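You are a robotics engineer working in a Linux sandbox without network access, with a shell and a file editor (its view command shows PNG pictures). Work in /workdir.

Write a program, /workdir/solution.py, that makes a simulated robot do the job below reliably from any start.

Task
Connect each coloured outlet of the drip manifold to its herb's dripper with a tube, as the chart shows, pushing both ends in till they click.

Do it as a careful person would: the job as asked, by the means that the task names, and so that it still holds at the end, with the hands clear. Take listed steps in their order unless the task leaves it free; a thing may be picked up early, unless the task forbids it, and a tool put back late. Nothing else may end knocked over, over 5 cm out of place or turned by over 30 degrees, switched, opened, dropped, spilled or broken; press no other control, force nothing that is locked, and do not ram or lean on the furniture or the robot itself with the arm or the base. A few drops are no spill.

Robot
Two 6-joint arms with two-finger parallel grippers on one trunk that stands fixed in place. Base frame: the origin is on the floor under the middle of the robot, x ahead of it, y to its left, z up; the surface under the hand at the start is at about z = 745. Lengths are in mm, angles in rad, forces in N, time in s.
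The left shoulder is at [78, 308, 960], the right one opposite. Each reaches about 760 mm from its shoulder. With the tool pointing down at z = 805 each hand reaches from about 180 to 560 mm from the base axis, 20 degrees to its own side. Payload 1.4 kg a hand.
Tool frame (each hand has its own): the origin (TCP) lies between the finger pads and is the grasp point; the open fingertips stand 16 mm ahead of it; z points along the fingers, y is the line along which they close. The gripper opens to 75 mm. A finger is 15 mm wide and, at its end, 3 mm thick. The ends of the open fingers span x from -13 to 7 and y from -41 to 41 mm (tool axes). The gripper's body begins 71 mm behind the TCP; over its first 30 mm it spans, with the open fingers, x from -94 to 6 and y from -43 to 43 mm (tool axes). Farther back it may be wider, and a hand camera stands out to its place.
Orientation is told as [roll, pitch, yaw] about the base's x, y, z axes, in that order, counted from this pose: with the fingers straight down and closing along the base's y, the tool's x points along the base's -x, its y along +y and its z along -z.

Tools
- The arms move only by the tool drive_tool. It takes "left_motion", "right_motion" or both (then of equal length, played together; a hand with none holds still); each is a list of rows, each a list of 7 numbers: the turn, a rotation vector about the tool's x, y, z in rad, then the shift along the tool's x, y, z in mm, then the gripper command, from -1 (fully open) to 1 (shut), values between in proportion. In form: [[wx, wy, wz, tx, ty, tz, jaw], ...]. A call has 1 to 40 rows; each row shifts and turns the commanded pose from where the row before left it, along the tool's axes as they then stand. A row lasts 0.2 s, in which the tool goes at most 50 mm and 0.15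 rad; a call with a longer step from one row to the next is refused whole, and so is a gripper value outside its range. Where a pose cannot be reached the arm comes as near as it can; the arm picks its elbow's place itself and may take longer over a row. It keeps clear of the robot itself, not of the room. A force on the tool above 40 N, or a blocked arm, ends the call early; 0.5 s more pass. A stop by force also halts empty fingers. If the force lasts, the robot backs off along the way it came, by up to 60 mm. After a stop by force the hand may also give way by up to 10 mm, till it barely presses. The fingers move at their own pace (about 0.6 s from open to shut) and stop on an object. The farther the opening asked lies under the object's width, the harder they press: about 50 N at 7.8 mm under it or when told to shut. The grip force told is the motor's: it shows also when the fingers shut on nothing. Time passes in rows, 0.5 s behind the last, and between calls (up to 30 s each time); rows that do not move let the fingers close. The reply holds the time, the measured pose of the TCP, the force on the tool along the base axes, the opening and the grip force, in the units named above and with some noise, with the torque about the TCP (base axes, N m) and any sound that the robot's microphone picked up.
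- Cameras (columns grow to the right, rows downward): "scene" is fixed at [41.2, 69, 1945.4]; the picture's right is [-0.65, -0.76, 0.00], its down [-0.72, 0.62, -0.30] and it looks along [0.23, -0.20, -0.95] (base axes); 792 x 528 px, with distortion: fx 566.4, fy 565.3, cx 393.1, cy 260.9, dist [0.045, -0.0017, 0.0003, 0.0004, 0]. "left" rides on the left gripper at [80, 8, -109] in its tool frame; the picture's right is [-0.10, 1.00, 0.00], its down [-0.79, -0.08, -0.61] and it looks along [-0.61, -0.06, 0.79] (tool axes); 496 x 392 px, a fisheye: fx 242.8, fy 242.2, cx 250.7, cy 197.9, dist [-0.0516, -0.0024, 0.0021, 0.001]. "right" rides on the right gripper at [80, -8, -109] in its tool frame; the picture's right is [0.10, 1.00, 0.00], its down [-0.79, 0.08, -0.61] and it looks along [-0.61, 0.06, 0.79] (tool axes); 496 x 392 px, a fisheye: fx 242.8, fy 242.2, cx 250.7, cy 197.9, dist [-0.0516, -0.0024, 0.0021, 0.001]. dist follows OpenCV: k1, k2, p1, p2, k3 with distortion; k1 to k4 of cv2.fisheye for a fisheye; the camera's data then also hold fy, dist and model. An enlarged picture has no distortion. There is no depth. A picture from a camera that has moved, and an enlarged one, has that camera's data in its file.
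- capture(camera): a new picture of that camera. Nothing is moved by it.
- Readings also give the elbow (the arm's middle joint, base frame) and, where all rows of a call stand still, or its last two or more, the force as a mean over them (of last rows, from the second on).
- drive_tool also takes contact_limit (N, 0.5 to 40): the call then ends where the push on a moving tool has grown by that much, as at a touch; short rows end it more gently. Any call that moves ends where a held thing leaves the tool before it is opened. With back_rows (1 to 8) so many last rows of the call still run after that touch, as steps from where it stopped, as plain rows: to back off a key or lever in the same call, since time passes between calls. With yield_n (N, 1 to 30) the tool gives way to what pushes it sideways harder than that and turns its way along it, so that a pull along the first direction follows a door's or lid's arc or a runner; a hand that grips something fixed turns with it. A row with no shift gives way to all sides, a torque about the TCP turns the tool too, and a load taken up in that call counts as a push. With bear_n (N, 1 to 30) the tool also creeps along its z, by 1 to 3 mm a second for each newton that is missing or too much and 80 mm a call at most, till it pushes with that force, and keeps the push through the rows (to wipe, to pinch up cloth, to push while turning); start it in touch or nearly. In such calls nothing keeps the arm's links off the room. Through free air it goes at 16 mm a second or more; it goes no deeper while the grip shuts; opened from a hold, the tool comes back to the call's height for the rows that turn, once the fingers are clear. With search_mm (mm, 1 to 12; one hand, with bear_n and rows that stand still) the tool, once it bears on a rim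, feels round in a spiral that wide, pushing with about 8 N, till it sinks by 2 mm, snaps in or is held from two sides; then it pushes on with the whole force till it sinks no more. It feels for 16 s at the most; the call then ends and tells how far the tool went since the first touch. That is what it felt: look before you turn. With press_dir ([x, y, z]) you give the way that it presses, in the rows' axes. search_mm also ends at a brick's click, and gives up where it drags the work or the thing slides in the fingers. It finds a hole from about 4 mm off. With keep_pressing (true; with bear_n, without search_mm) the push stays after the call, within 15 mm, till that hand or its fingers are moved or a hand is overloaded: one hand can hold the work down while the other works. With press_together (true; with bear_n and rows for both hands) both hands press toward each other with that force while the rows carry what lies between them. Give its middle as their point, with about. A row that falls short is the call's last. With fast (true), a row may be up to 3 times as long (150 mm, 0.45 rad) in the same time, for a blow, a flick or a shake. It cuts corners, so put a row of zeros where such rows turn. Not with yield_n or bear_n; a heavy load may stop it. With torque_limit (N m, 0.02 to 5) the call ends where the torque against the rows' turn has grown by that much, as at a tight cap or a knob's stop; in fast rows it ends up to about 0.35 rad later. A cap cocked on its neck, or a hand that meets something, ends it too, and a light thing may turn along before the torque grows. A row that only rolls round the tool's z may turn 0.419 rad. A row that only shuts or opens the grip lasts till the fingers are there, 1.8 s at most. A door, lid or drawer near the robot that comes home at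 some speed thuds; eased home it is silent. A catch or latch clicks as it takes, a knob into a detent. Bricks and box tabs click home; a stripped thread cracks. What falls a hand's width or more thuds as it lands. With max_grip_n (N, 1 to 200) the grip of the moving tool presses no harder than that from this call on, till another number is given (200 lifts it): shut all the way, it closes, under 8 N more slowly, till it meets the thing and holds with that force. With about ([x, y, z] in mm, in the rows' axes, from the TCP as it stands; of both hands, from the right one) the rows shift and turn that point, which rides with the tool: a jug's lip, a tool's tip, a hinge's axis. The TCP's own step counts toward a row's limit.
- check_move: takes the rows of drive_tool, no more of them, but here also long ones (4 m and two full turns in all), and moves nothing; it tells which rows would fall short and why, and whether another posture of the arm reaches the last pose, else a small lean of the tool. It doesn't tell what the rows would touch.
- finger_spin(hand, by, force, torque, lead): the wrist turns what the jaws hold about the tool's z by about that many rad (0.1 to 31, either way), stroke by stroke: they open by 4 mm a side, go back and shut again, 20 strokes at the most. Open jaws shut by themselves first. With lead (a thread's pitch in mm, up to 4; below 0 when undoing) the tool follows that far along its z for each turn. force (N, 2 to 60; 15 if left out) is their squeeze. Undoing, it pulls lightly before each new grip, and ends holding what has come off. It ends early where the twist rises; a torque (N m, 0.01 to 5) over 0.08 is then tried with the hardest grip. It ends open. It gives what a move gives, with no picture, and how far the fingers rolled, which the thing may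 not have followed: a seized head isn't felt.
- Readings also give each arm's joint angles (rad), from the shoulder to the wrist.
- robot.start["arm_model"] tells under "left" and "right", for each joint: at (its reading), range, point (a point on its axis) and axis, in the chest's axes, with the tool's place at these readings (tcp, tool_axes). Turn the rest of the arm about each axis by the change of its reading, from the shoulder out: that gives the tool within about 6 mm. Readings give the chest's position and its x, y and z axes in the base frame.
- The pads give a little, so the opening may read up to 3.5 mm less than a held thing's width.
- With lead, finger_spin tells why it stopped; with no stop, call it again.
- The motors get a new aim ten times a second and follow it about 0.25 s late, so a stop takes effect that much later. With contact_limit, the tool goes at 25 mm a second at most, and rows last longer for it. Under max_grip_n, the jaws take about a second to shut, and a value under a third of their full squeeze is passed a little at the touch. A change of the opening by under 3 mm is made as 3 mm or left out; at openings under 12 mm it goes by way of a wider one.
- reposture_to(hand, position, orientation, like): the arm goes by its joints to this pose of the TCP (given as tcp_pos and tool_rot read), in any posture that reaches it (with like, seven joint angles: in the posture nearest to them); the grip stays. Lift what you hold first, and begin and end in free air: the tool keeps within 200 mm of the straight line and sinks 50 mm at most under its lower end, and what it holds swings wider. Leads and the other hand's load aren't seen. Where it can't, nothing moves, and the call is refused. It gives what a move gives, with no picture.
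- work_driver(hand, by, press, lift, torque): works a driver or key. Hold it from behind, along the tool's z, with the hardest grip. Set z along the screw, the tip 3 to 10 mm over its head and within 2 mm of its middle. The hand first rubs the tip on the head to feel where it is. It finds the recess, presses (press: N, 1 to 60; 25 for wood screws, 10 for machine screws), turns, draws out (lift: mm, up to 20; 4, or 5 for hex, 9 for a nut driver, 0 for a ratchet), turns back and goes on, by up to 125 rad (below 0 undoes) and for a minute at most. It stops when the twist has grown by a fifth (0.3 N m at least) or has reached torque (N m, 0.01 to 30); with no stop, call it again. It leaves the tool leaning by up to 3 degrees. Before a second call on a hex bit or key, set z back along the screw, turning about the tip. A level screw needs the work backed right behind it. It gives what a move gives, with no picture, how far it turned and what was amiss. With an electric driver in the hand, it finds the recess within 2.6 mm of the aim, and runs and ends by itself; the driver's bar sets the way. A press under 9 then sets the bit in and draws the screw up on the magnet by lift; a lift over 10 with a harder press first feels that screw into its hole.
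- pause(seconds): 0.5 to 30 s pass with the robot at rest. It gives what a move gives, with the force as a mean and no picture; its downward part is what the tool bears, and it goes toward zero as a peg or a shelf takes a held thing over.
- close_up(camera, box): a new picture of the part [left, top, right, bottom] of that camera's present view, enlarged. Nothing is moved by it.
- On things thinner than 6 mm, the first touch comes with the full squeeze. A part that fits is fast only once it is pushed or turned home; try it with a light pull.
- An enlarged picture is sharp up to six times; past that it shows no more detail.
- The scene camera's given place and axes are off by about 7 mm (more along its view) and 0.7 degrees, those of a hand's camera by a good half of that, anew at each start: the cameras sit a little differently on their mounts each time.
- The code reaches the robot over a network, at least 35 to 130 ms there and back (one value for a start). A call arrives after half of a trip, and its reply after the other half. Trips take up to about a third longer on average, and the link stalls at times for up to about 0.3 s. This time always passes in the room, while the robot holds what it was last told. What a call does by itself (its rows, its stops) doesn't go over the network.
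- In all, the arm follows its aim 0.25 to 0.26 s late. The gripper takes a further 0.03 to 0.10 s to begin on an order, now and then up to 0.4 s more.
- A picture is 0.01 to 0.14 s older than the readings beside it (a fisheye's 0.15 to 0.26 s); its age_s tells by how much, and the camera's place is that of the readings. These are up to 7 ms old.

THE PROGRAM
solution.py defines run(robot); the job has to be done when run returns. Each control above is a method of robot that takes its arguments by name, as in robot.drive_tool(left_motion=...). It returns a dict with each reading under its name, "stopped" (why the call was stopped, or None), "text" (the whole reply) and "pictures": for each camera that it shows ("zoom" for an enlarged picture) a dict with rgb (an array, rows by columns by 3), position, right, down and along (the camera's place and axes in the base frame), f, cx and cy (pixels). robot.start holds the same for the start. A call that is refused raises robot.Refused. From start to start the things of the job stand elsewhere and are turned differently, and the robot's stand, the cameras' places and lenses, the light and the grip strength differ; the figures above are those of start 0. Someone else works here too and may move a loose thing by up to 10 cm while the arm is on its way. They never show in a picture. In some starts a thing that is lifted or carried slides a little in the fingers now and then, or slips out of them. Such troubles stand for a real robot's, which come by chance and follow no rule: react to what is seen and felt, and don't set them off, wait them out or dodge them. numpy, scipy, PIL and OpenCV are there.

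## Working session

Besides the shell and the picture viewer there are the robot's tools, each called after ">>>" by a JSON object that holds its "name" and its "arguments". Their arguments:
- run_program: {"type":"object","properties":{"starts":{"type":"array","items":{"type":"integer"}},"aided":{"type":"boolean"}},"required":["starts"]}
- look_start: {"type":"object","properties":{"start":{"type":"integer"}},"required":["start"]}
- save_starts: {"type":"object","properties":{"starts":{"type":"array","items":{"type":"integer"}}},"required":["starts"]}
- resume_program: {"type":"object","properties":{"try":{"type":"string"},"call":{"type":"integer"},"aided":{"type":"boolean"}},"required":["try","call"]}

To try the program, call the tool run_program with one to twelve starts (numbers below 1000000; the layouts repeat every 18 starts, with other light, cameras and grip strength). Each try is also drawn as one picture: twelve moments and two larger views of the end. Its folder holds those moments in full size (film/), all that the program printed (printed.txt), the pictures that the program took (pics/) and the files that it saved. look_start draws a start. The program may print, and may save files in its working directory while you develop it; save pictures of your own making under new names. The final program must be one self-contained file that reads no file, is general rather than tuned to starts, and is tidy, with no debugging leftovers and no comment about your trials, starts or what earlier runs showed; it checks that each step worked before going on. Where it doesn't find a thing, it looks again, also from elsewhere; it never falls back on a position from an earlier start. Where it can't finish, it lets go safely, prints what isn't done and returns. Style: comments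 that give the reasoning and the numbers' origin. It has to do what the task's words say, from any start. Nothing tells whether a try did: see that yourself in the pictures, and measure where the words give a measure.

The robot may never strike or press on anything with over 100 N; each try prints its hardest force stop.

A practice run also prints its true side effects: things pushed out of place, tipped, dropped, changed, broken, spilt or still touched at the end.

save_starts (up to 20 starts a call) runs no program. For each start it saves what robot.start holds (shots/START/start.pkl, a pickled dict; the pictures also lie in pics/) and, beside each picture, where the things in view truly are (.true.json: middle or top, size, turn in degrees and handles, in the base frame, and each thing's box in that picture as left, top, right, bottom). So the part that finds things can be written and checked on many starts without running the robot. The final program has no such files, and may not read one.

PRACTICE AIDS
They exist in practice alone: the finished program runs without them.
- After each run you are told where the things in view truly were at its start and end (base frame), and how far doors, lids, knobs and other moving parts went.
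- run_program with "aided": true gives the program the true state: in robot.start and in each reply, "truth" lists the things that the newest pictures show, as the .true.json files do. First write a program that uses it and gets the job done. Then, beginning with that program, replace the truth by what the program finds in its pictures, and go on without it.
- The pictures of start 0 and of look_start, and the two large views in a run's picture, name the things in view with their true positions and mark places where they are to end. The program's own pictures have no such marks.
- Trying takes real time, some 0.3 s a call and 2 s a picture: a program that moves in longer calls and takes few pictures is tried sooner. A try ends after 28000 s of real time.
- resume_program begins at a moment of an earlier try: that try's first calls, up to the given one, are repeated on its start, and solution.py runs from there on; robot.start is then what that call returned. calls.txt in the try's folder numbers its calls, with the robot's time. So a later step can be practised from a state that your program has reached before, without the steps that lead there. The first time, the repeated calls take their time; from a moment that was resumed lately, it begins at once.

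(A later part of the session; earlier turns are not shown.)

View /workdir/shots/0/pics/000_scene.png

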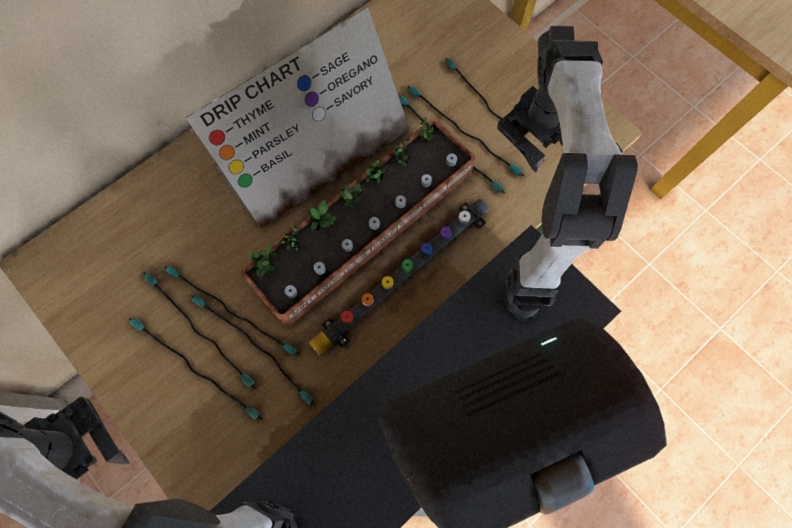

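View /workdir/v/scenes0.png

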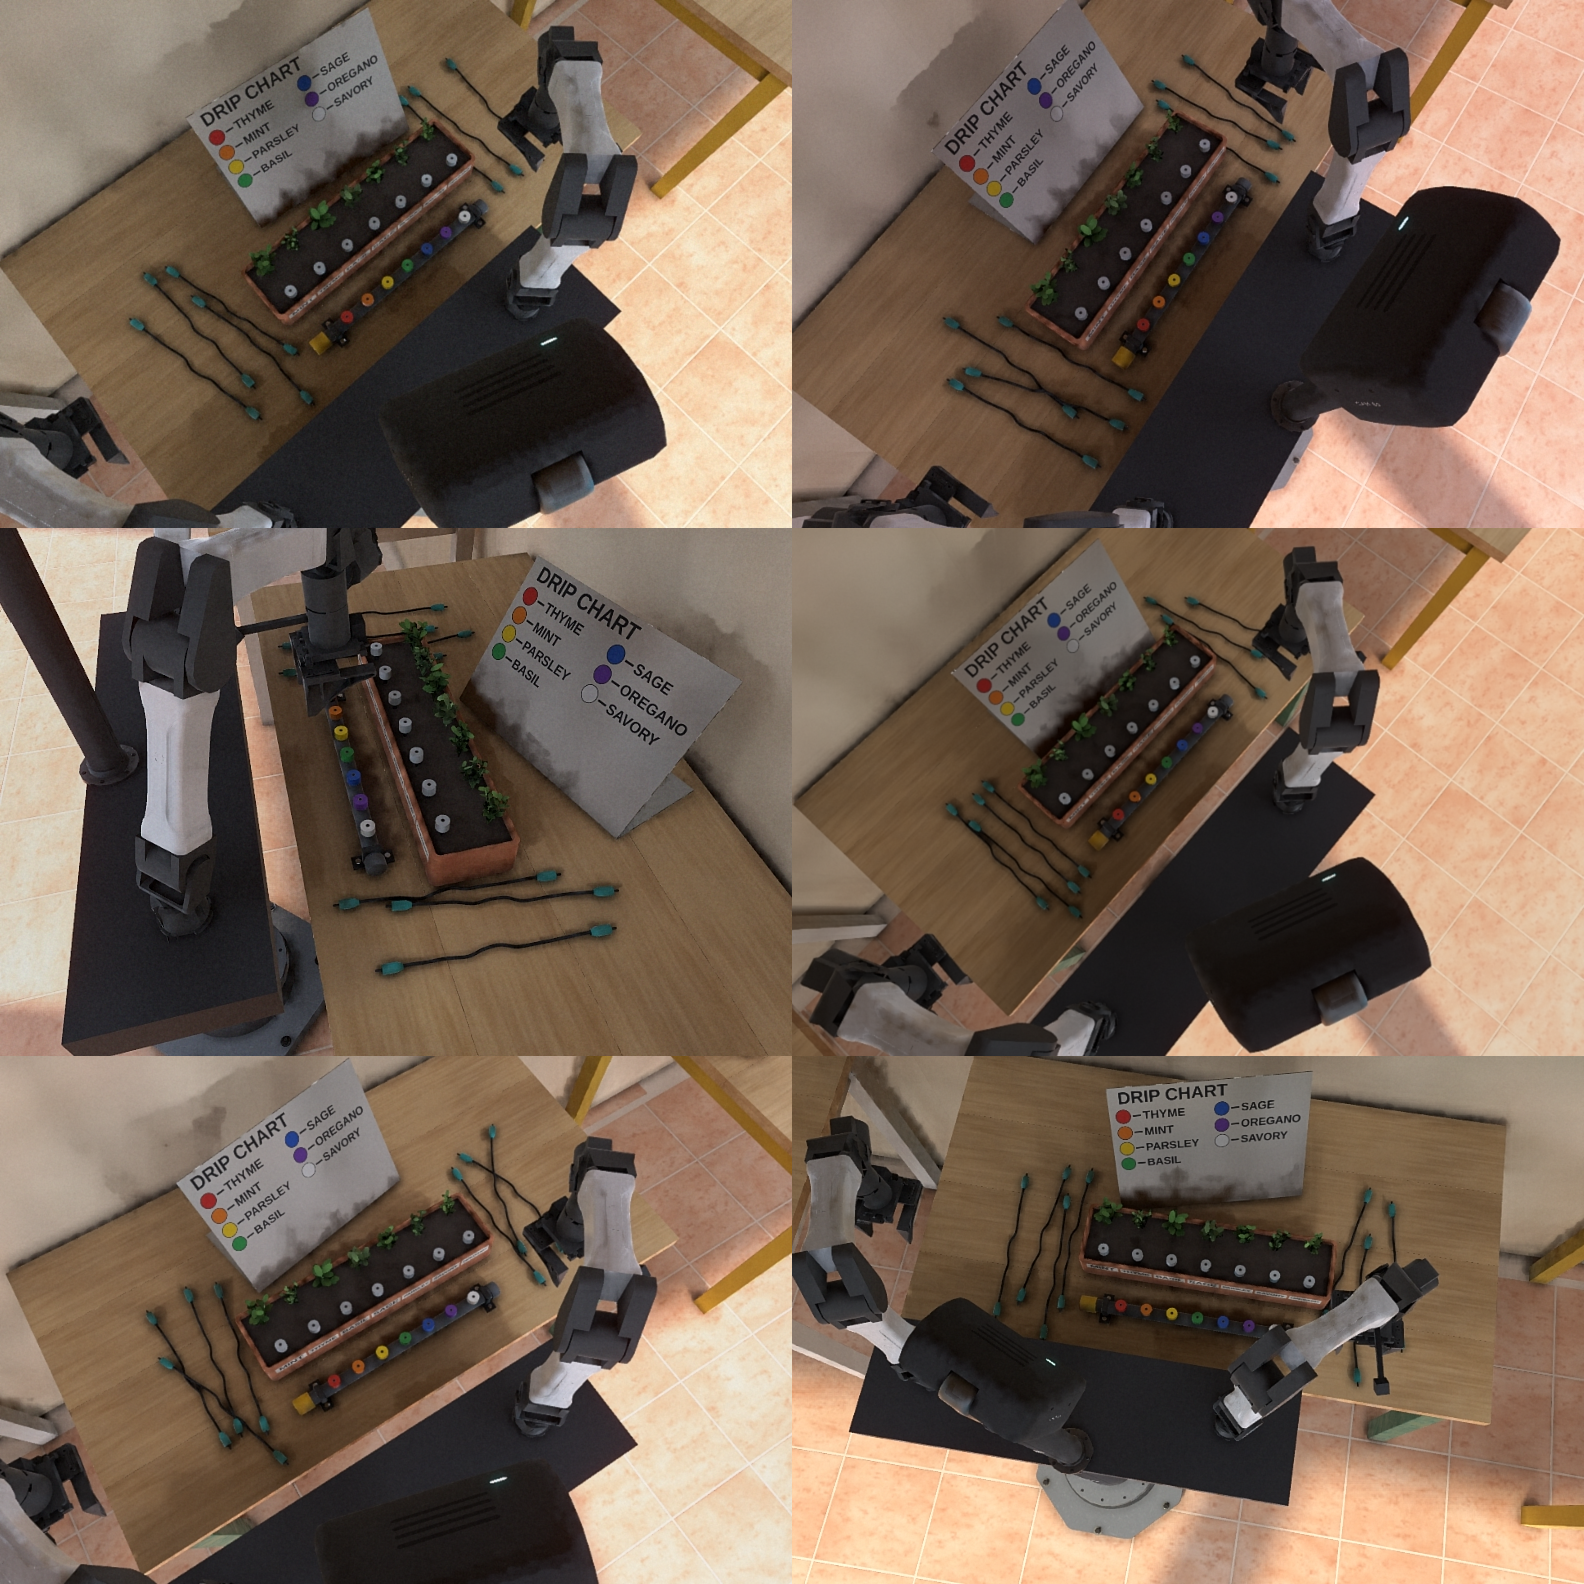

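View /workdir/v/scenes1.png

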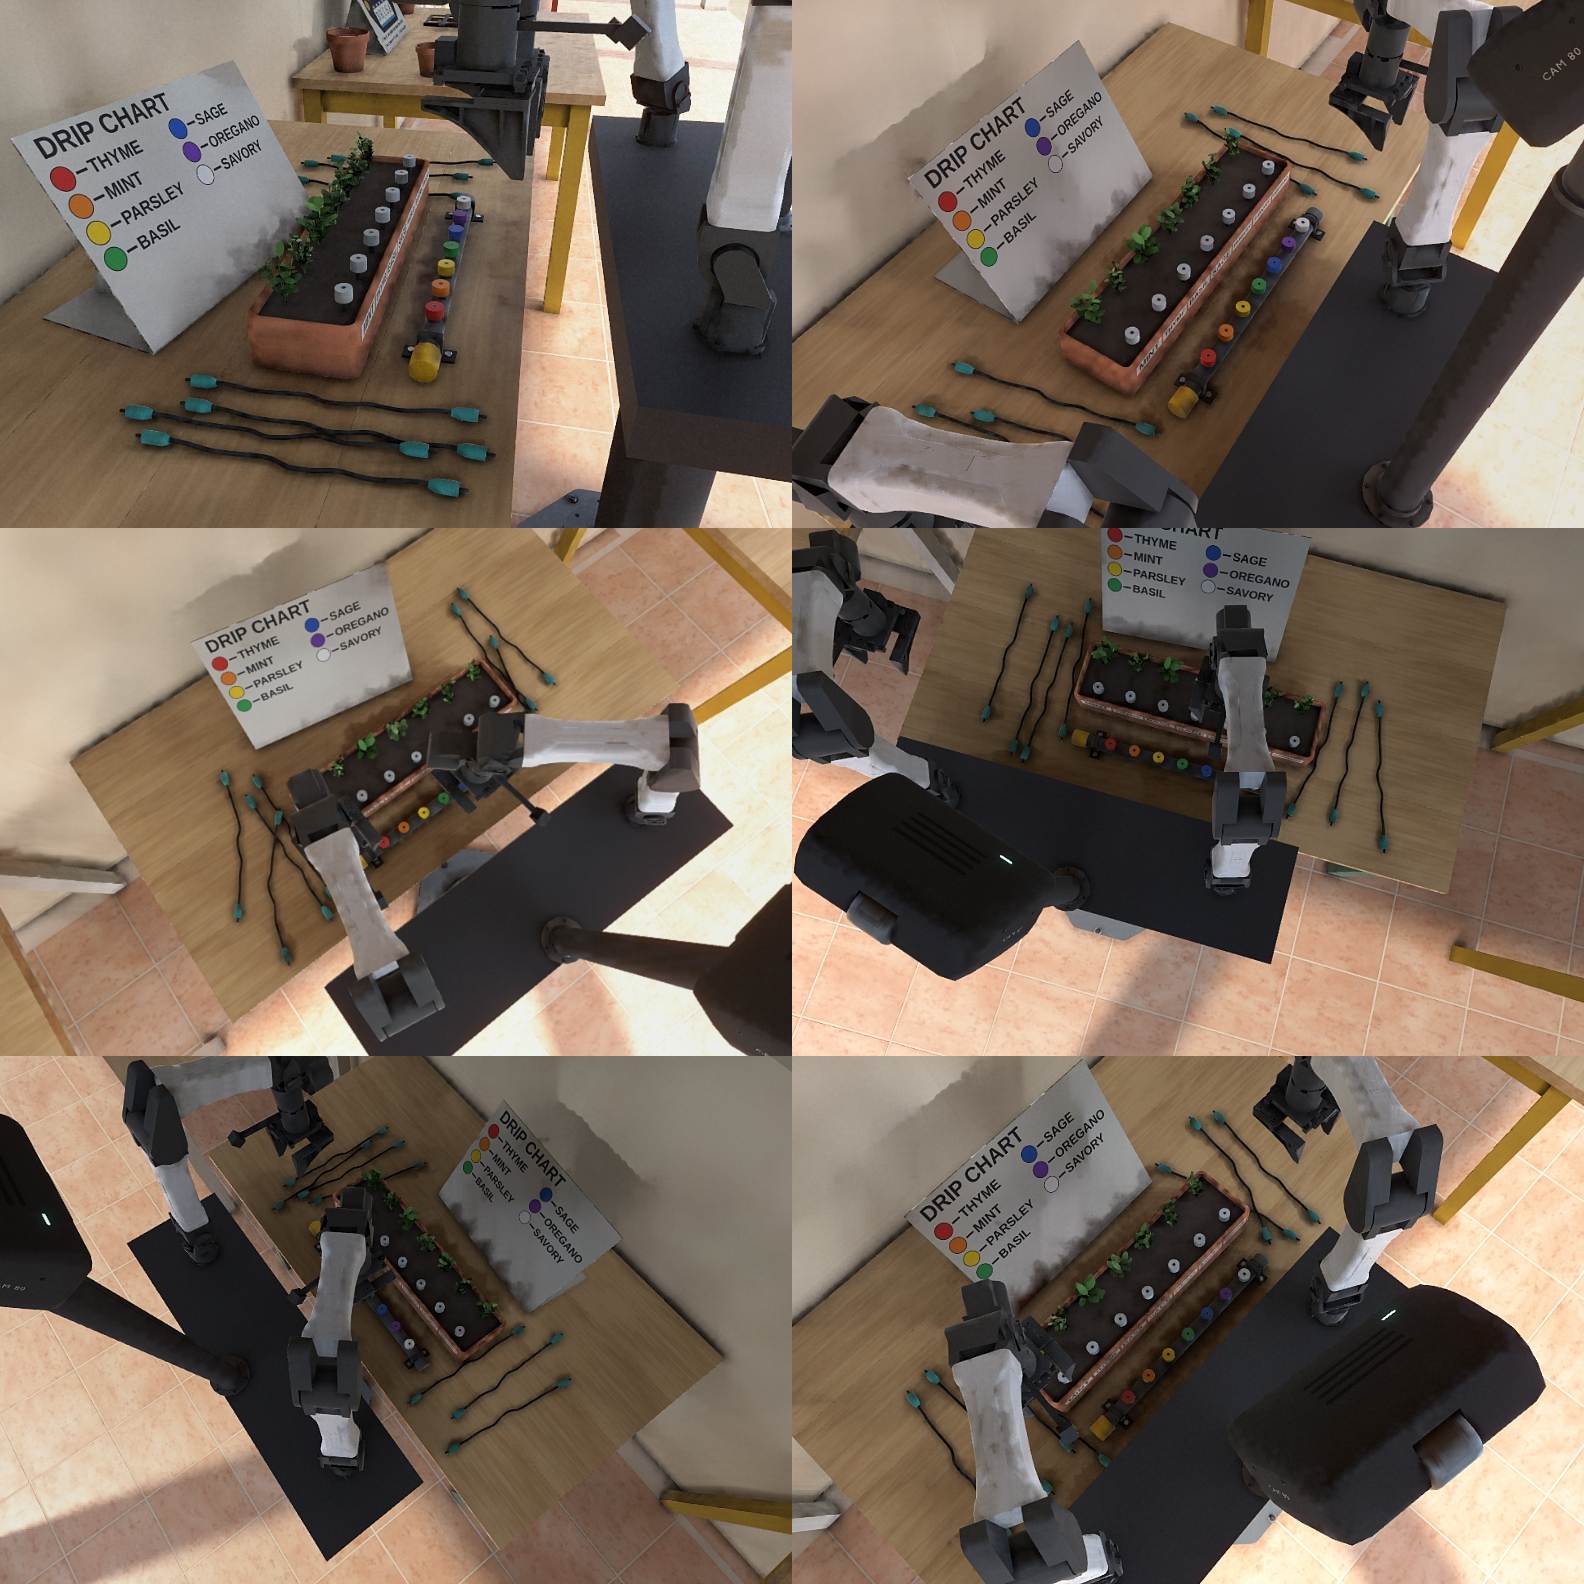

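View /workdir/v/scenes2.png

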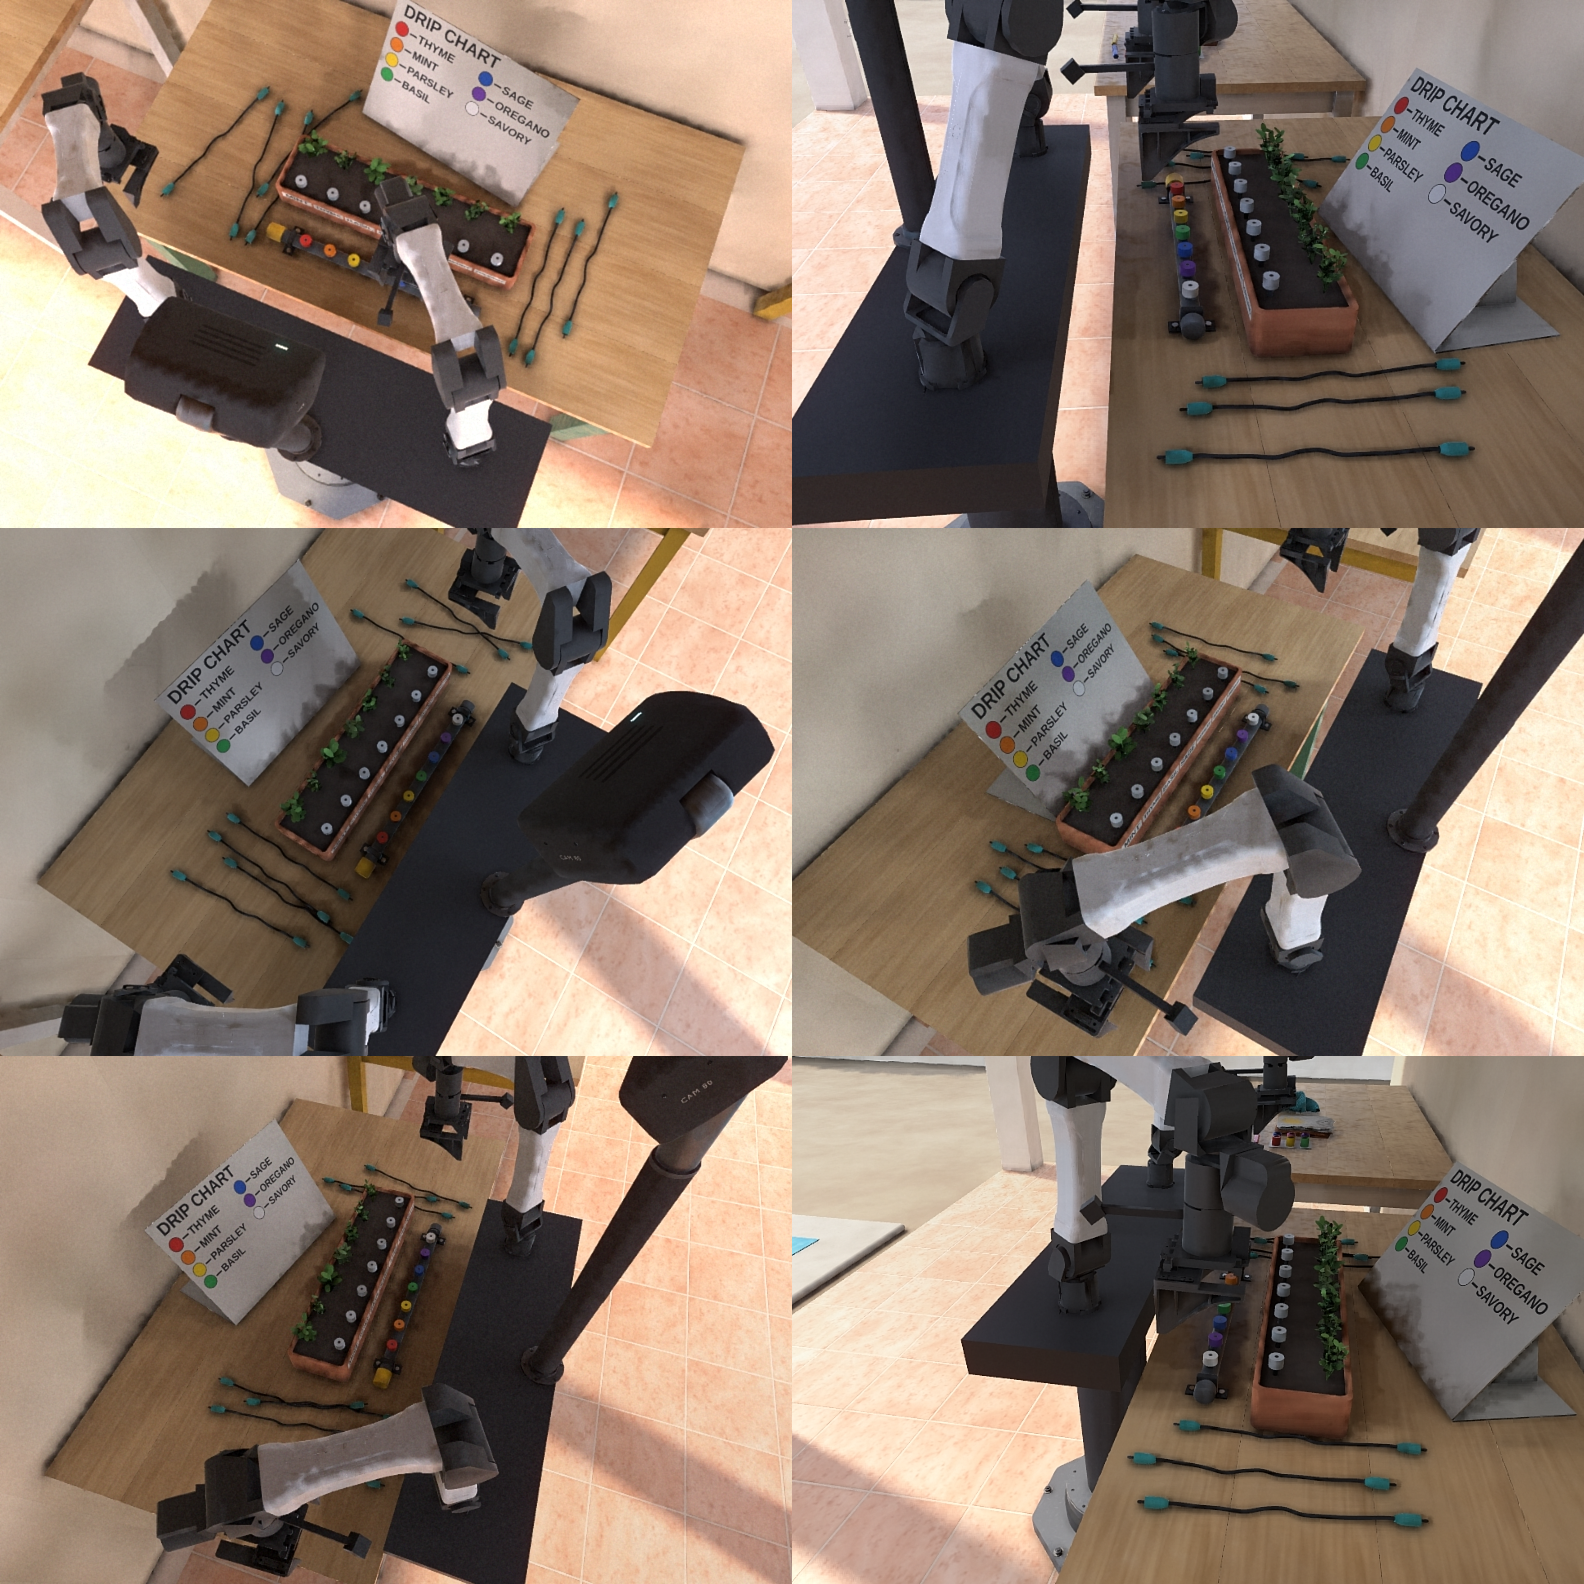

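```bash
cd /workdir; python - <<'E'
import json,glob,pickle,numpy as np
for s in range(18):
    d=pickle.load(open(f'shots/{s}/start.pkl','rb'))
    C=set()
    for f in glob.glob(f'shots/{s}/pics/*.true.json'):
        for t in json.load(open(f))['things']:
            if t['name']=='tube connector': C.add((*[int(x) for x in t['centre']],int(t['yaw'])))
    print(s,d['left_tcp_pos'],d['left_tool_rot'],d['right_tcp_pos'],d['right_tool_rot'],d['chest position'],d['pictures']['scene']['position'],d['pictures']['scene']['f'],d['pictures']['left']['f'])
    print('   ',len(C),sorted(C,key=lambda c:c[1]))
E
cat > solution.py <<'E'
import numpy as np
def run(robot):
    for box in ([150,300,450,500],[330,190,510,310],[330,140,450,220],[400,220,490,280],[350,270,440,330],[380,460,500,520]):
        r=robot.close_up(camera='scene',box=box)
        p=r['pictures']['zoom']
        print({k:(v.shape if k=='rgb' else v) for k,v in p.items()}, r['text'])
    r=robot.capture(camera='left'); print(r.keys(), r['text'])
    r=robot.close_up(camera='left',box=[100,100,300,300]);p=r['pictures']['zoom']
    print({k:(v.shape if k=='rgb' else v) for k,v in p.items()}, r['text'])
    r=robot.drive_tool(left_motion=[[0,0,0,0,0,-10,-1]]*2)
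    print(r.keys(), r['text'], r.get('pictures',{}).keys())
    r=robot.check_move(left_motion=[[0,0,0,0,0,100,-1],[0,0,0,-600,0,0,-1]])
    print(r)
    print([m for m in dir(robot)])
E
```

```text
0 [288.5, 423.3, 1023.0] [0.016, 0.002, 0.0] [228.9, -501.1, 980.3] [-0.016, 0.004, -0.006] [0.1, 0.1, 960.0] [  41.2   69.  1945.4] 566.4 242.8
    10 [(290, -554, 752, -84), (609, -520, 752, -84), (289, -492, 752, -88), (609, -481, 752, -88), (311, 96, 752, -74), (212, 133, 752, -85), (528, 179, 752, -77), (619, 182, 752, -75), (318, 202, 752, -85), (637, 227, 752, -85)]
1 [268.3, 450.1, 978.2] [0.012, 0.001, 0.0] [252.6, -472.9, 978.1] [-0.012, 0.003, -0.001] [-0.1, 0.1, 960.0] [  67.8  184.3 1930.6] 567.8 242.8
    10 [(274, -504, 752, -89), (594, -496, 752, -89), (554, -455, 752, -95), (235, -429, 752, -95), (215, 137, 752, -85), (534, 164, 752, -85), (213, 202, 752, 101), (626, 227, 752, -88), (306, 235, 752, -94), (523, 281, 752, 106)]
2 [346.8, 256.2, 980.0] [-0.003, -0.012, 0.0] [269.7, -34.6, 980.0] [0.003, 0.003, 0.003] [-0.0, 0.2, 960.1] [ 227.6 -759.8 1586.5] 628.7 242.8
    10 [(664, -346, 752, -99), (591, -299, 752, -95), (348, -294, 752, -99), (272, -272, 752, -95), (582, 278, 752, -94), (262, 300, 752, -94), (347, 324, 752, -87), (666, 340, 752, -87), (593, 378, 752, -93), (273, 392, 752, -93)]
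3 [290.4, 414.9, 978.6] [0.009, 0.005, 0.002] [222.8, -504.9, 979.3] [-0.016, 0.003, -0.003] [-0.1, 0.1, 960.2] [  69.6   28.3 1953.3] 513.6 242.8
    10 [(353, -578, 752, -78), (666, -511, 752, -78), (278, -500, 752, -92), (597, -499, 752, -86), (304, 117, 752, -89), (624, 120, 752, -89), (618, 157, 752, -90), (298, 158, 752, -90), (258, 196, 752, -88), (578, 207, 752, -88)]
4 [289.3, 418.1, 1002.5] [0.014, 0.007, 0.0] [223.7, -501.9, 979.4] [-0.012, 0.007, -0.002] [0.0, -0.1, 959.8] [  20.7   21.  1961.6] 601.0 242.8
    10 [(670, -663, 752, -127), (378, -539, 752, -100), (298, -529, 752, -89), (618, -526, 752, -89), (651, 76, 752, -100), (336, 130, 752, -100), (676, 136, 752, -97), (359, 177, 752, -98), (350, 209, 752, -87), (670, 225, 752, -84)]
5 [294.1, 411.8, 978.9] [0.016, 0.002, 0.002] [215.9, -507.8, 982.0] [-0.012, 0.009, -0.004] [0.0, -0.0, 960.1] [-138.7 -232.9 2267.1] 706.8 242.8
    10 [(216, -561, 752, -80), (534, -555, 752, -97), (650, -543, 752, -100), (336, -476, 752, -103), (592, 104, 752, -94), (273, 105, 752, -85), (200, 129, 752, -84), (520, 144, 752, -87), (592, 159, 752, -97), (274, 197, 752, -97)]
6 [289.7, 268.3, 1034.1] [-0.003, -0.004, 0.0] [271.6, -18.2, 979.9] [0.005, 0.005, 0.003] [0.1, 0.1, 960.0] [ 287.4  940.5 1276.4] 680.0 242.8
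    10 [(723, -326, 752, -91), (402, -322, 752, -91), (716, -240, 752, -93), (396, -226, 752, -94), (318, 360, 752, -89), (638, 367, 752, -89), (625, 407, 752, -92), (305, 415, 752, -92), (365, 424, 752, -90), (685, 430, 752, -89)]
7 [302.6, 388.4, 977.5] [0.009, 0.008, 0.0] [198.6, -521.9, 980.2] [-0.015, 0.002, -0.002] [-0.1, -0.0, 960.2] [   6.3  441.9 1751.1] 706.8 242.8
    10 [(535, -613, 752, -93), (635, -608, 752, -102), (215, -599, 752, -92), (322, -543, 752, -102), (302, 54, 752, -77), (217, 118, 752, -91), (615, 124, 752, -77), (301, 137, 752, -77), (530, 170, 752, -73), (612, 211, 752, -76)]
8 [311.5, 242.1, 980.7] [-0.005, 0.0, 0.0] [270.7, -32.0, 979.8] [0.0, 0.003, 0.004] [-0.1, 0.1, 959.9] [ 206.8  229.8 1908.9] 502.5 242.8
    10 [(580, -358, 752, -105), (709, -338, 752, -97), (390, -326, 752, -84), (271, -274, 752, -105), (631, 319, 752, -92), (530, 325, 757, -133), (311, 328, 752, -92), (600, 359, 752, -90), (280, 360, 752, -90), (259, 483, 752, -105)]
9 [274.9, 442.8, 979.0] [0.013, -0.002, 0.0] [337.2, -204.8, 980.4] [0.005, 0.002, 0.0] [-0.0, -0.0, 959.8] [  43.1 -204.7 1978.8] 542.0 242.8
    10 [(581, -517, 752, -91), (261, -513, 752, -91), (564, -457, 752, -92), (248, -416, 752, -104), (284, 140, 752, -84), (603, 174, 752, -84), (530, 200, 752, -91), (210, 206, 752, -91), (538, 238, 752, -90), (217, 238, 752, -90)]
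10 [338.0, 305.8, 980.3] [-0.01, 0.0, 0.004] [267.3, -40.1, 980.2] [-0.014, 0.016, 0.004] [-0.2, -0.1, 960.0] [ 134.8 -363.8 1851.7] 450.8 242.8
    10 [(644, -370, 752, -91), (324, -367, 752, -90), (582, -298, 752, -94), (263, -276, 752, -94), (686, 245, 752, -105), (376, 328, 752, -105), (678, 339, 752, -95), (359, 365, 752, -95), (284, 376, 752, -87), (604, 393, 752, -87)]
11 [295.3, 158.1, 980.6] [0.004, -0.003, -0.002] [268.5, -453.4, 1009.9] [-0.017, -0.002, -0.005] [-0.0, 0.1, 960.3] [  48.5  113.8 1887.9] 583.2 242.8
    10 [(557, -482, 752, -98), (220, -418, 752, 97), (258, -381, 752, -119), (532, -351, 753, 108), (180, 183, 752, -89), (500, 190, 752, -89), (256, 211, 752, -89), (576, 216, 752, -89), (231, 291, 752, -89), (551, 298, 752, -89)]
12 [222.1, 506.7, 978.7] [0.014, 0.002, 0.0] [264.4, -71.3, 981.0] [0.004, -0.005, 0.002] [-0.0, -0.1, 960.3] [ -27.4 -180.8 2228.5] 706.8 242.8
    10 [(605, -367, 752, -91), (285, -363, 752, -91), (293, -323, 752, -89), (613, -318, 752, -89), (711, 220, 752, 65), (297, 294, 752, -96), (617, 297, 752, -85), (408, 319, 752, 81), (296, 333, 752, -83), (614, 370, 752, -83)]
13 [251.7, 302.4, 980.7] [-0.003, 0.0, -0.007] [272.5, -22.9, 979.5] [-0.005, -0.002, 0.002] [-0.2, 0.2, 960.1] [ 264.2 -847.9 1332. ] 660.1 242.8
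    10 [(292, -342, 752, -91), (322, -269, 752, -88), (642, -261, 752, -88), (344, -223, 752, -87), (664, -208, 752, -87), (610, 348, 752, -127), (274, 366, 752, -82), (702, 468, 752, -97), (318, 471, 752, -99), (384, 508, 752, -97)]
14 [274.9, 446.1, 1012.2] [0.012, -0.007, 0.004] [247.2, -476.3, 1020.0] [-0.017, 0.0, 0.0] [-0.1, 0.1, 960.1] [  84.   196.7 1931.8] 518.2 242.8
    10 [(184, -608, 752, -78), (488, -510, 752, -71), (290, -462, 752, -90), (611, -461, 752, -90), (556, 154, 752, -92), (236, 166, 752, -92), (567, 210, 752, -93), (247, 229, 752, -93), (179, 240, 752, -90), (499, 240, 752, -90)]
15 [217.9, 507.6, 980.4] [0.012, 0.003, 0.0] [294.9, -411.1, 1014.6] [-0.014, 0.0, -0.003] [-0.0, -0.1, 960.0] [  76.1  611.4 1692.9] 534.8 242.8
    10 [(305, -349, 752, -83), (680, -342, 752, -97), (622, -309, 752, -83), (363, -299, 752, -97), (264, 266, 752, -82), (581, 313, 752, -82), (324, 340, 752, -89), (644, 343, 752, -89), (592, 379, 752, -93), (272, 398, 752, -93)]
16 [271.0, 450.3, 1021.0] [0.016, -0.005, 0.003] [252.7, -475.0, 979.1] [-0.012, -0.002, -0.002] [0.2, 0.2, 959.8] [ 120.7  502.1 1776.6] 478.1 242.8
    10 [(318, -489, 752, -87), (638, -470, 752, -87), (580, -458, 752, -93), (260, -441, 752, -93), (311, 165, 752, -66), (231, 173, 752, -87), (624, 204, 752, -95), (544, 230, 753, -76), (294, 231, 752, -83), (612, 269, 752, -84)]
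17 [277.1, 441.2, 978.8] [0.017, -0.001, 0.003] [245.4, -486.6, 980.0] [-0.014, 0.002, -0.002] [0.0, -0.0, 960.0] [  390.6 -1104.8  1354.8] 604.1 242.8
    10 [(248, -591, 752, -84), (566, -557, 752, -84), (215, -518, 752, -87), (534, -503, 752, -87), (264, -440, 752, -88), (584, -428, 752, -88), (299, 159, 752, -91), (554, 195, 752, -90), (234, 198, 752, -90), (314, 246, 752, -99)]
```

>>> {"name": "run_program", "arguments": {"starts": [6]}}

```text
start 6: the program ran to its end; ended at 2 s after 10 calls; force stops 0; side effects: none; picture: runs/002_start6/film.png
truly, at the start (base frame, mm): drip tube middle [478.0, 364.0, 749.0]; tube connector middle [318.0, 360.0, 752.0], turned -89.0 degrees; tube connector middle [638.0, 367.0, 752.0], turned -89.0 degrees; drip tube middle [556.0, -234.0, 749.0]; tube connector middle [396.0, -226.0, 752.0], turned -94.0 degrees; tube connector middle [716.0, -240.0, 752.0], turned -93.0 degrees; drip tube middle [465.0, 410.0, 749.0]; tube connector middle [305.0, 415.0, 752.0], turned -92.0 degrees; tube connector middle [625.0, 407.0, 752.0], turned -92.0 degrees; drip tube middle [562.0, -324.0, 749.0]; tube connector middle [402.0, -322.0, 752.0], turned -91.0 degrees; tube connector middle [723.0, -326.0, 752.0], turned -91.0 degrees; drip tube middle [525.0, 428.0, 749.0]; tube connector middle [365.0, 424.0, 752.0], turned -90.0 degrees; tube connector middle [685.0, 430.0, 752.0], turned -89.0 degrees; drip tube middle [518.0, -387.0, 749.0]
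truly, at the end (base frame, mm): drip tube middle [478.0, 364.0, 749.0]; tube connector middle [318.0, 360.0, 752.0], turned -89.0 degrees; tube connector middle [638.0, 367.0, 752.0], turned -89.0 degrees; drip tube middle [556.0, -234.0, 749.0]; tube connector middle [396.0, -226.0, 752.0], turned -94.0 degrees; tube connector middle [716.0, -240.0, 752.0], turned -93.0 degrees; drip tube middle [465.0, 410.0, 749.0]; tube connector middle [305.0, 415.0, 752.0], turned -92.0 degrees; tube connector middle [625.0, 407.0, 752.0], turned -92.0 degrees; drip tube middle [562.0, -324.0, 749.0]; tube connector middle [402.0, -322.0, 752.0], turned -91.0 degrees; tube connector middle [723.0, -326.0, 752.0], turned -91.0 degrees; drip tube middle [525.0, 428.0, 749.0]; tube connector middle [365.0, 424.0, 752.0], turned -90.0 degrees; tube connector middle [685.0, 430.0, 752.0], turned -89.0 degrees; drip tube middle [518.0, -387.0, 749.0]
 'down': array([ 0.7851, -0.073 ,  0.615 ]), 'along': array([ 0.6118, -0.0627, -0.7886]), 'f': 462.6, 'cx': 383.6, 'cy': 241.5, 'age_s': 0.228, 'rgb': (496, 496, 3)} 1.91 times; it has an f, cx and cy of its own
dict_keys(['stopped', 'text', 'time', 'left_tcp_pos', 'left_tool_rot', 'left_wrist_force', 'left_torque', 'left_gripper_width', 'left_gripper_force', 'left_joint angles', 'left_elbow', 'left hand out of reach, approached as far as the arm can', 'right_tcp_pos', 'right_tool_rot', 'right_wrist_force', 'right_torque', 'right_gripper_width', 'right_gripper_force', 'right_joint angles', 'right_elbow', "left joints allow a turn about the tool's z of", 'chest position', 'chest axes', 'pictures']) time: 1.5
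left_tcp_pos: [289.5, 268.6, 1034.2]
left_tool_rot: [-0.003, -0.002, 0.002]
left_wrist_force: [-0.6, 0.6, -0.5]
left_torque: [0.0, -0.02, -0.01]
left_gripper_width: 75.1
left_gripper_force: 0.1
left_joint angles: [0.112, 0.028, 0.0, 1.581, 1.531, 1.567, 0.113]
left_elbow: [87.0, 296.9, 1224.1]
left hand out of reach, approached as far as the arm can: row 1 (row 1: joint 4 at its end (1 is at the shoulder); short by 9.0 mm and 0.0 rad)
right_tcp_pos: [271.6, -18.0, 979.9]
right_tool_rot: [0.005, 0.005, 0.003]
right_wrist_force: [0.0, -0.2, 0.5]
right_torque: [0.01, -0.04, 0.04]
right_gripper_width: 75.1
right_gripper_force: 0.1
right_joint angles: [0.833, 0.428, 0.0, 1.306, 1.408, 1.564, 0.827]
right_elbow: [147.0, -204.0, 1200.1]
left joints allow a turn about the tool's z of: [1.745, -1.396]
chest position: [0.1, 0.1, 960.0]
chest axes: [[1.0, 0.0, 0.0], [0.0, 1.0, 0.0], [0.0, 0.0, 1.0]] dict_keys([])
{'stopped': None, 'text': 'left hand would fall short: row 2 (row 2: joint 4 at its end (1 is at the shoulder); short by 399.0 mm and 0.0 rad; no clear posture reaches the last pose from here)', 'left hand would fall short': 'row 2 (row 2: joint 4 at its end (1 is at the shoulder); short by 399.0 mm and 0.0 rad; no clear posture reaches the last pose from here)', 'pictures': {}}
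['Refused', '__class__', '__copy__', '__deepcopy__', '__delattr__', '__dict__', '__dir__', '__doc__', '__eq__', '__firstlineno__', '__format__', '__ge__', '__getattr__', '__getattribute__', '__getstate__', '__gt__', '__hash__', '__init__', '__init_subclass__', '__le__', '__lt__', '__module__', '__ne__', '__new__', '__reduce__', '__reduce_ex__', '__repr__', '__setattr__', '__sizeof__', '__static_attributes__', '__str__', '__subclasshook__', '__weakref__', '_answer', '_n', 'start']
```

```bash
cd /workdir; ls -R runs/002_start6; cat runs/002_start6/printed.txt | head -30; cat runs/002_start6/calls.txt; python - <<'E'
from PIL import Image
import glob
fs=sorted(glob.glob('runs/002_start6/pics/*zoom*.png'))
print([(f,Image.open(f).size) for f in fs])
im=Image.new('RGB',(1600,1600))
for i,f in enumerate(fs[:6]):
    im.paste(Image.open(f),((i%2)*800,(i//2)*530))
im.save('v/a.png')
E
```

```text
runs/002_start6:
calls.txt
film
film.png
pics
printed.txt
solution.py

runs/002_start6/film:
00_0s.png
01_0s.png
02_0s.png
03_0s.png
04_0s.png
05_0s.png
06_2s.png
07_2s.png
08_2s.png
09_2s.png
10_2s.png
11_2s.png

runs/002_start6/pics:
000_left.json
000_left.png
000_right.json
000_right.png
000_scene.json
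000_scene.png
001_zoom.json
001_zoom.png
002_zoom.json
002_zoom.png
003_zoom.json
003_zoom.png
004_zoom.json
004_zoom.png
005_zoom.json
005_zoom.png
006_zoom.json
006_zoom.png
007_left.json
007_left.png
008_zoom.json
008_zoom.png
{'position': array([ 287.4,  940.5, 1276.4]), 'right': array([-0.98 , -0.199,  0.   ]), 'down': array([-0.0977,  0.481 , -0.8713]), 'along': array([ 0.1734, -0.8538, -0.4908]), 'f': 1787.9, 'cx': 639.0, 'cy': -102.4, 'age_s': 0.089, 'rgb': (524, 792, 3)} 2.63 times; it has an f, cx and cy of its own
{'position': array([ 287.4,  940.5, 1276.4]), 'right': array([-0.98 , -0.199,  0.   ]), 'down': array([-0.0977,  0.481 , -0.8713]), 'along': array([ 0.1734, -0.8538, -0.4908]), 'f': 2962.1, 'cx': 279.0, 'cy': 309.4, 'age_s': 0.122, 'rgb': (524, 792, 3)} 4.36 times; it has an f, cx and cy of its own
{'position': array([ 287.4,  940.5, 1276.4]), 'right': array([-0.98 , -0.199,  0.   ]), 'down': array([-0.0977,  0.481 , -0.8713]), 'along': array([ 0.1734, -0.8538, -0.4908]), 'f': 4450.7, 'cx': 416.2, 'cy': 791.7, 'age_s': 0.069, 'rgb': (524, 792, 3)} 6.55 times; it has an f, cx and cy of its own
{'position': array([ 287.4,  940.5, 1276.4]), 'right': array([-0.98 , -0.199,  0.   ]), 'down': array([-0.0977,  0.481 , -0.8713]), 'along': array([ 0.1734, -0.8538, -0.4908]), 'f': 5924.2, 'cx': -56.1, 'cy': 356.6, 'age_s': 0.092, 'rgb': (524, 792, 3)} 8.71 times; it has an f, cx and cy of its own
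{'position': array([ 287.4,  940.5, 1276.4]), 'right': array([-0.98 , -0.199,  0.   ]), 'down': array([-0.0977,  0.481 , -0.8713]), 'along': array([ 0.1734, -0.8538, -0.4908]), 'f': 5932.3, 'cx': 379.2, 'cy': -79.8, 'age_s': 0.105, 'rgb': (524, 792, 3)} 8.72 times; it has an f, cx and cy of its own
{'position': array([ 287.4,  940.5, 1276.4]), 'right': array([-0.98 , -0.199,  0.   ]), 'down': array([-0.0977,  0.481 , -0.8713]), 'along': array([ 0.1734, -0.8538, -0.4908]), 'f': 4513.0, 'cx': 86.5, 'cy': -1252.0, 'age_s': 0.128, 'rgb': (524, 792, 3)} 6.64 times; it has an f, cx and cy of its own
dict_keys(['stopped', 'text', 'taken', 'pictures']) taken
{'position': array([ 208.7,  276.4, 1143.2]), 'right': array([ 0.0961,  0.9954, -0.0046]), 'down': array([ 0.7851, -0.073 ,  0.615 ]), 'along': array([ 0.6118, -0.0627, -0.7886]), 'f': 462.6, 'cx': 383.6, 'cy': 241.5, 'age_s': 0.228, 'rgb': (496, 496, 3)} 1.91 times; it has an f, cx and cy of its own
dict_keys(['stopped', 'text', 'time', 'left_tcp_pos', 'left_tool_rot', 'left_wrist_force', 'left_torque', 'left_gripper_width', 'left_gripper_force', 'left_joint angles', 'left_elbow', 'left hand out of reach, approached as far as the arm can', 'right_tcp_pos', 'right_tool_rot', 'right_wrist_force', 'right_torque', 'right_gripper_width', 'right_gripper_force', 'right_joint angles', 'right_elbow', "left joints allow a turn about the tool's z of", 'chest position', 'chest axes', 'pictures']) time: 1.5
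left_tcp_pos: [289.5, 268.6, 1034.2]
left_tool_rot: [-0.003, -0.002, 0.002]
left_wrist_force: [-0.6, 0.6, -0.5]
left_torque: [0.0, -0.02, -0.01]
left_gripper_width: 75.1
left_gripper_force: 0.1
left_joint angles: [0.112, 0.028, 0.0, 1.581, 1.531, 1.567, 0.113]
left_elbow: [87.0, 296.9, 1224.1]
left hand out of reach, approached as far as the arm can: row 1 (row 1: joint 4 at its end (1 is at the shoulder); short by 9.0 mm and 0.0 rad)
right_tcp_pos: [271.6, -18.0, 979.9]
right_tool_rot: [0.005, 0.005, 0.003]
right_wrist_force: [0.0, -0.2, 0.5]
right_torque: [0.01, -0.04, 0.04]
right_gripper_width: 75.1
right_gripper_force: 0.1
right_joint angles: [0.833, 0.428, 0.0, 1.306, 1.408, 1.564, 0.827]
right_elbow: [147.0, -204.0, 1200.1]
left joints allow a turn about the tool's z of: [1.745, -1.396]
chest position: [0.1, 0.1, 960.0]
chest axes: [[1.0, 0.0, 0.0], [0.0, 1.0, 0.0], [0.0, 0.0, 1.0]] dict_keys([])
{'stopped': None, 'text': 'left hand would fall short: row 2 (row 2: joint 4 at its end (1 is at the shoulder); short by 399.0 mm and 0.0 rad; no clear posture reaches the last pose from here)', 'left hand would fall short': 'row 2 (row 2: joint 4 at its end (1 is at the shoulder); short by 399.0 mm and 0.0 rad; no clear posture reaches the last pose from here)', 'pictures': {}}
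1 0.1 s close_up
2 0.2 s close_up
3 0.2 s close_up
4 0.3 s close_up
5 0.4 s close_up
6 0.5 s close_up
7 0.6 s capture
8 0.7 s close_up
9 1.5 s drive_tool
10 1.5 s check_move
[('runs/002_start6/pics/001_zoom.png', (792, 524)), ('runs/002_start6/pics/002_zoom.png', (792, 524)), ('runs/002_start6/pics/003_zoom.png', (792, 524)), ('runs/002_start6/pics/004_zoom.png', (792, 524)), ('runs/002_start6/pics/005_zoom.png', (792, 524)), ('runs/002_start6/pics/006_zoom.png', (792, 524)), ('runs/002_start6/pics/008_zoom.png', (496, 496))]
```

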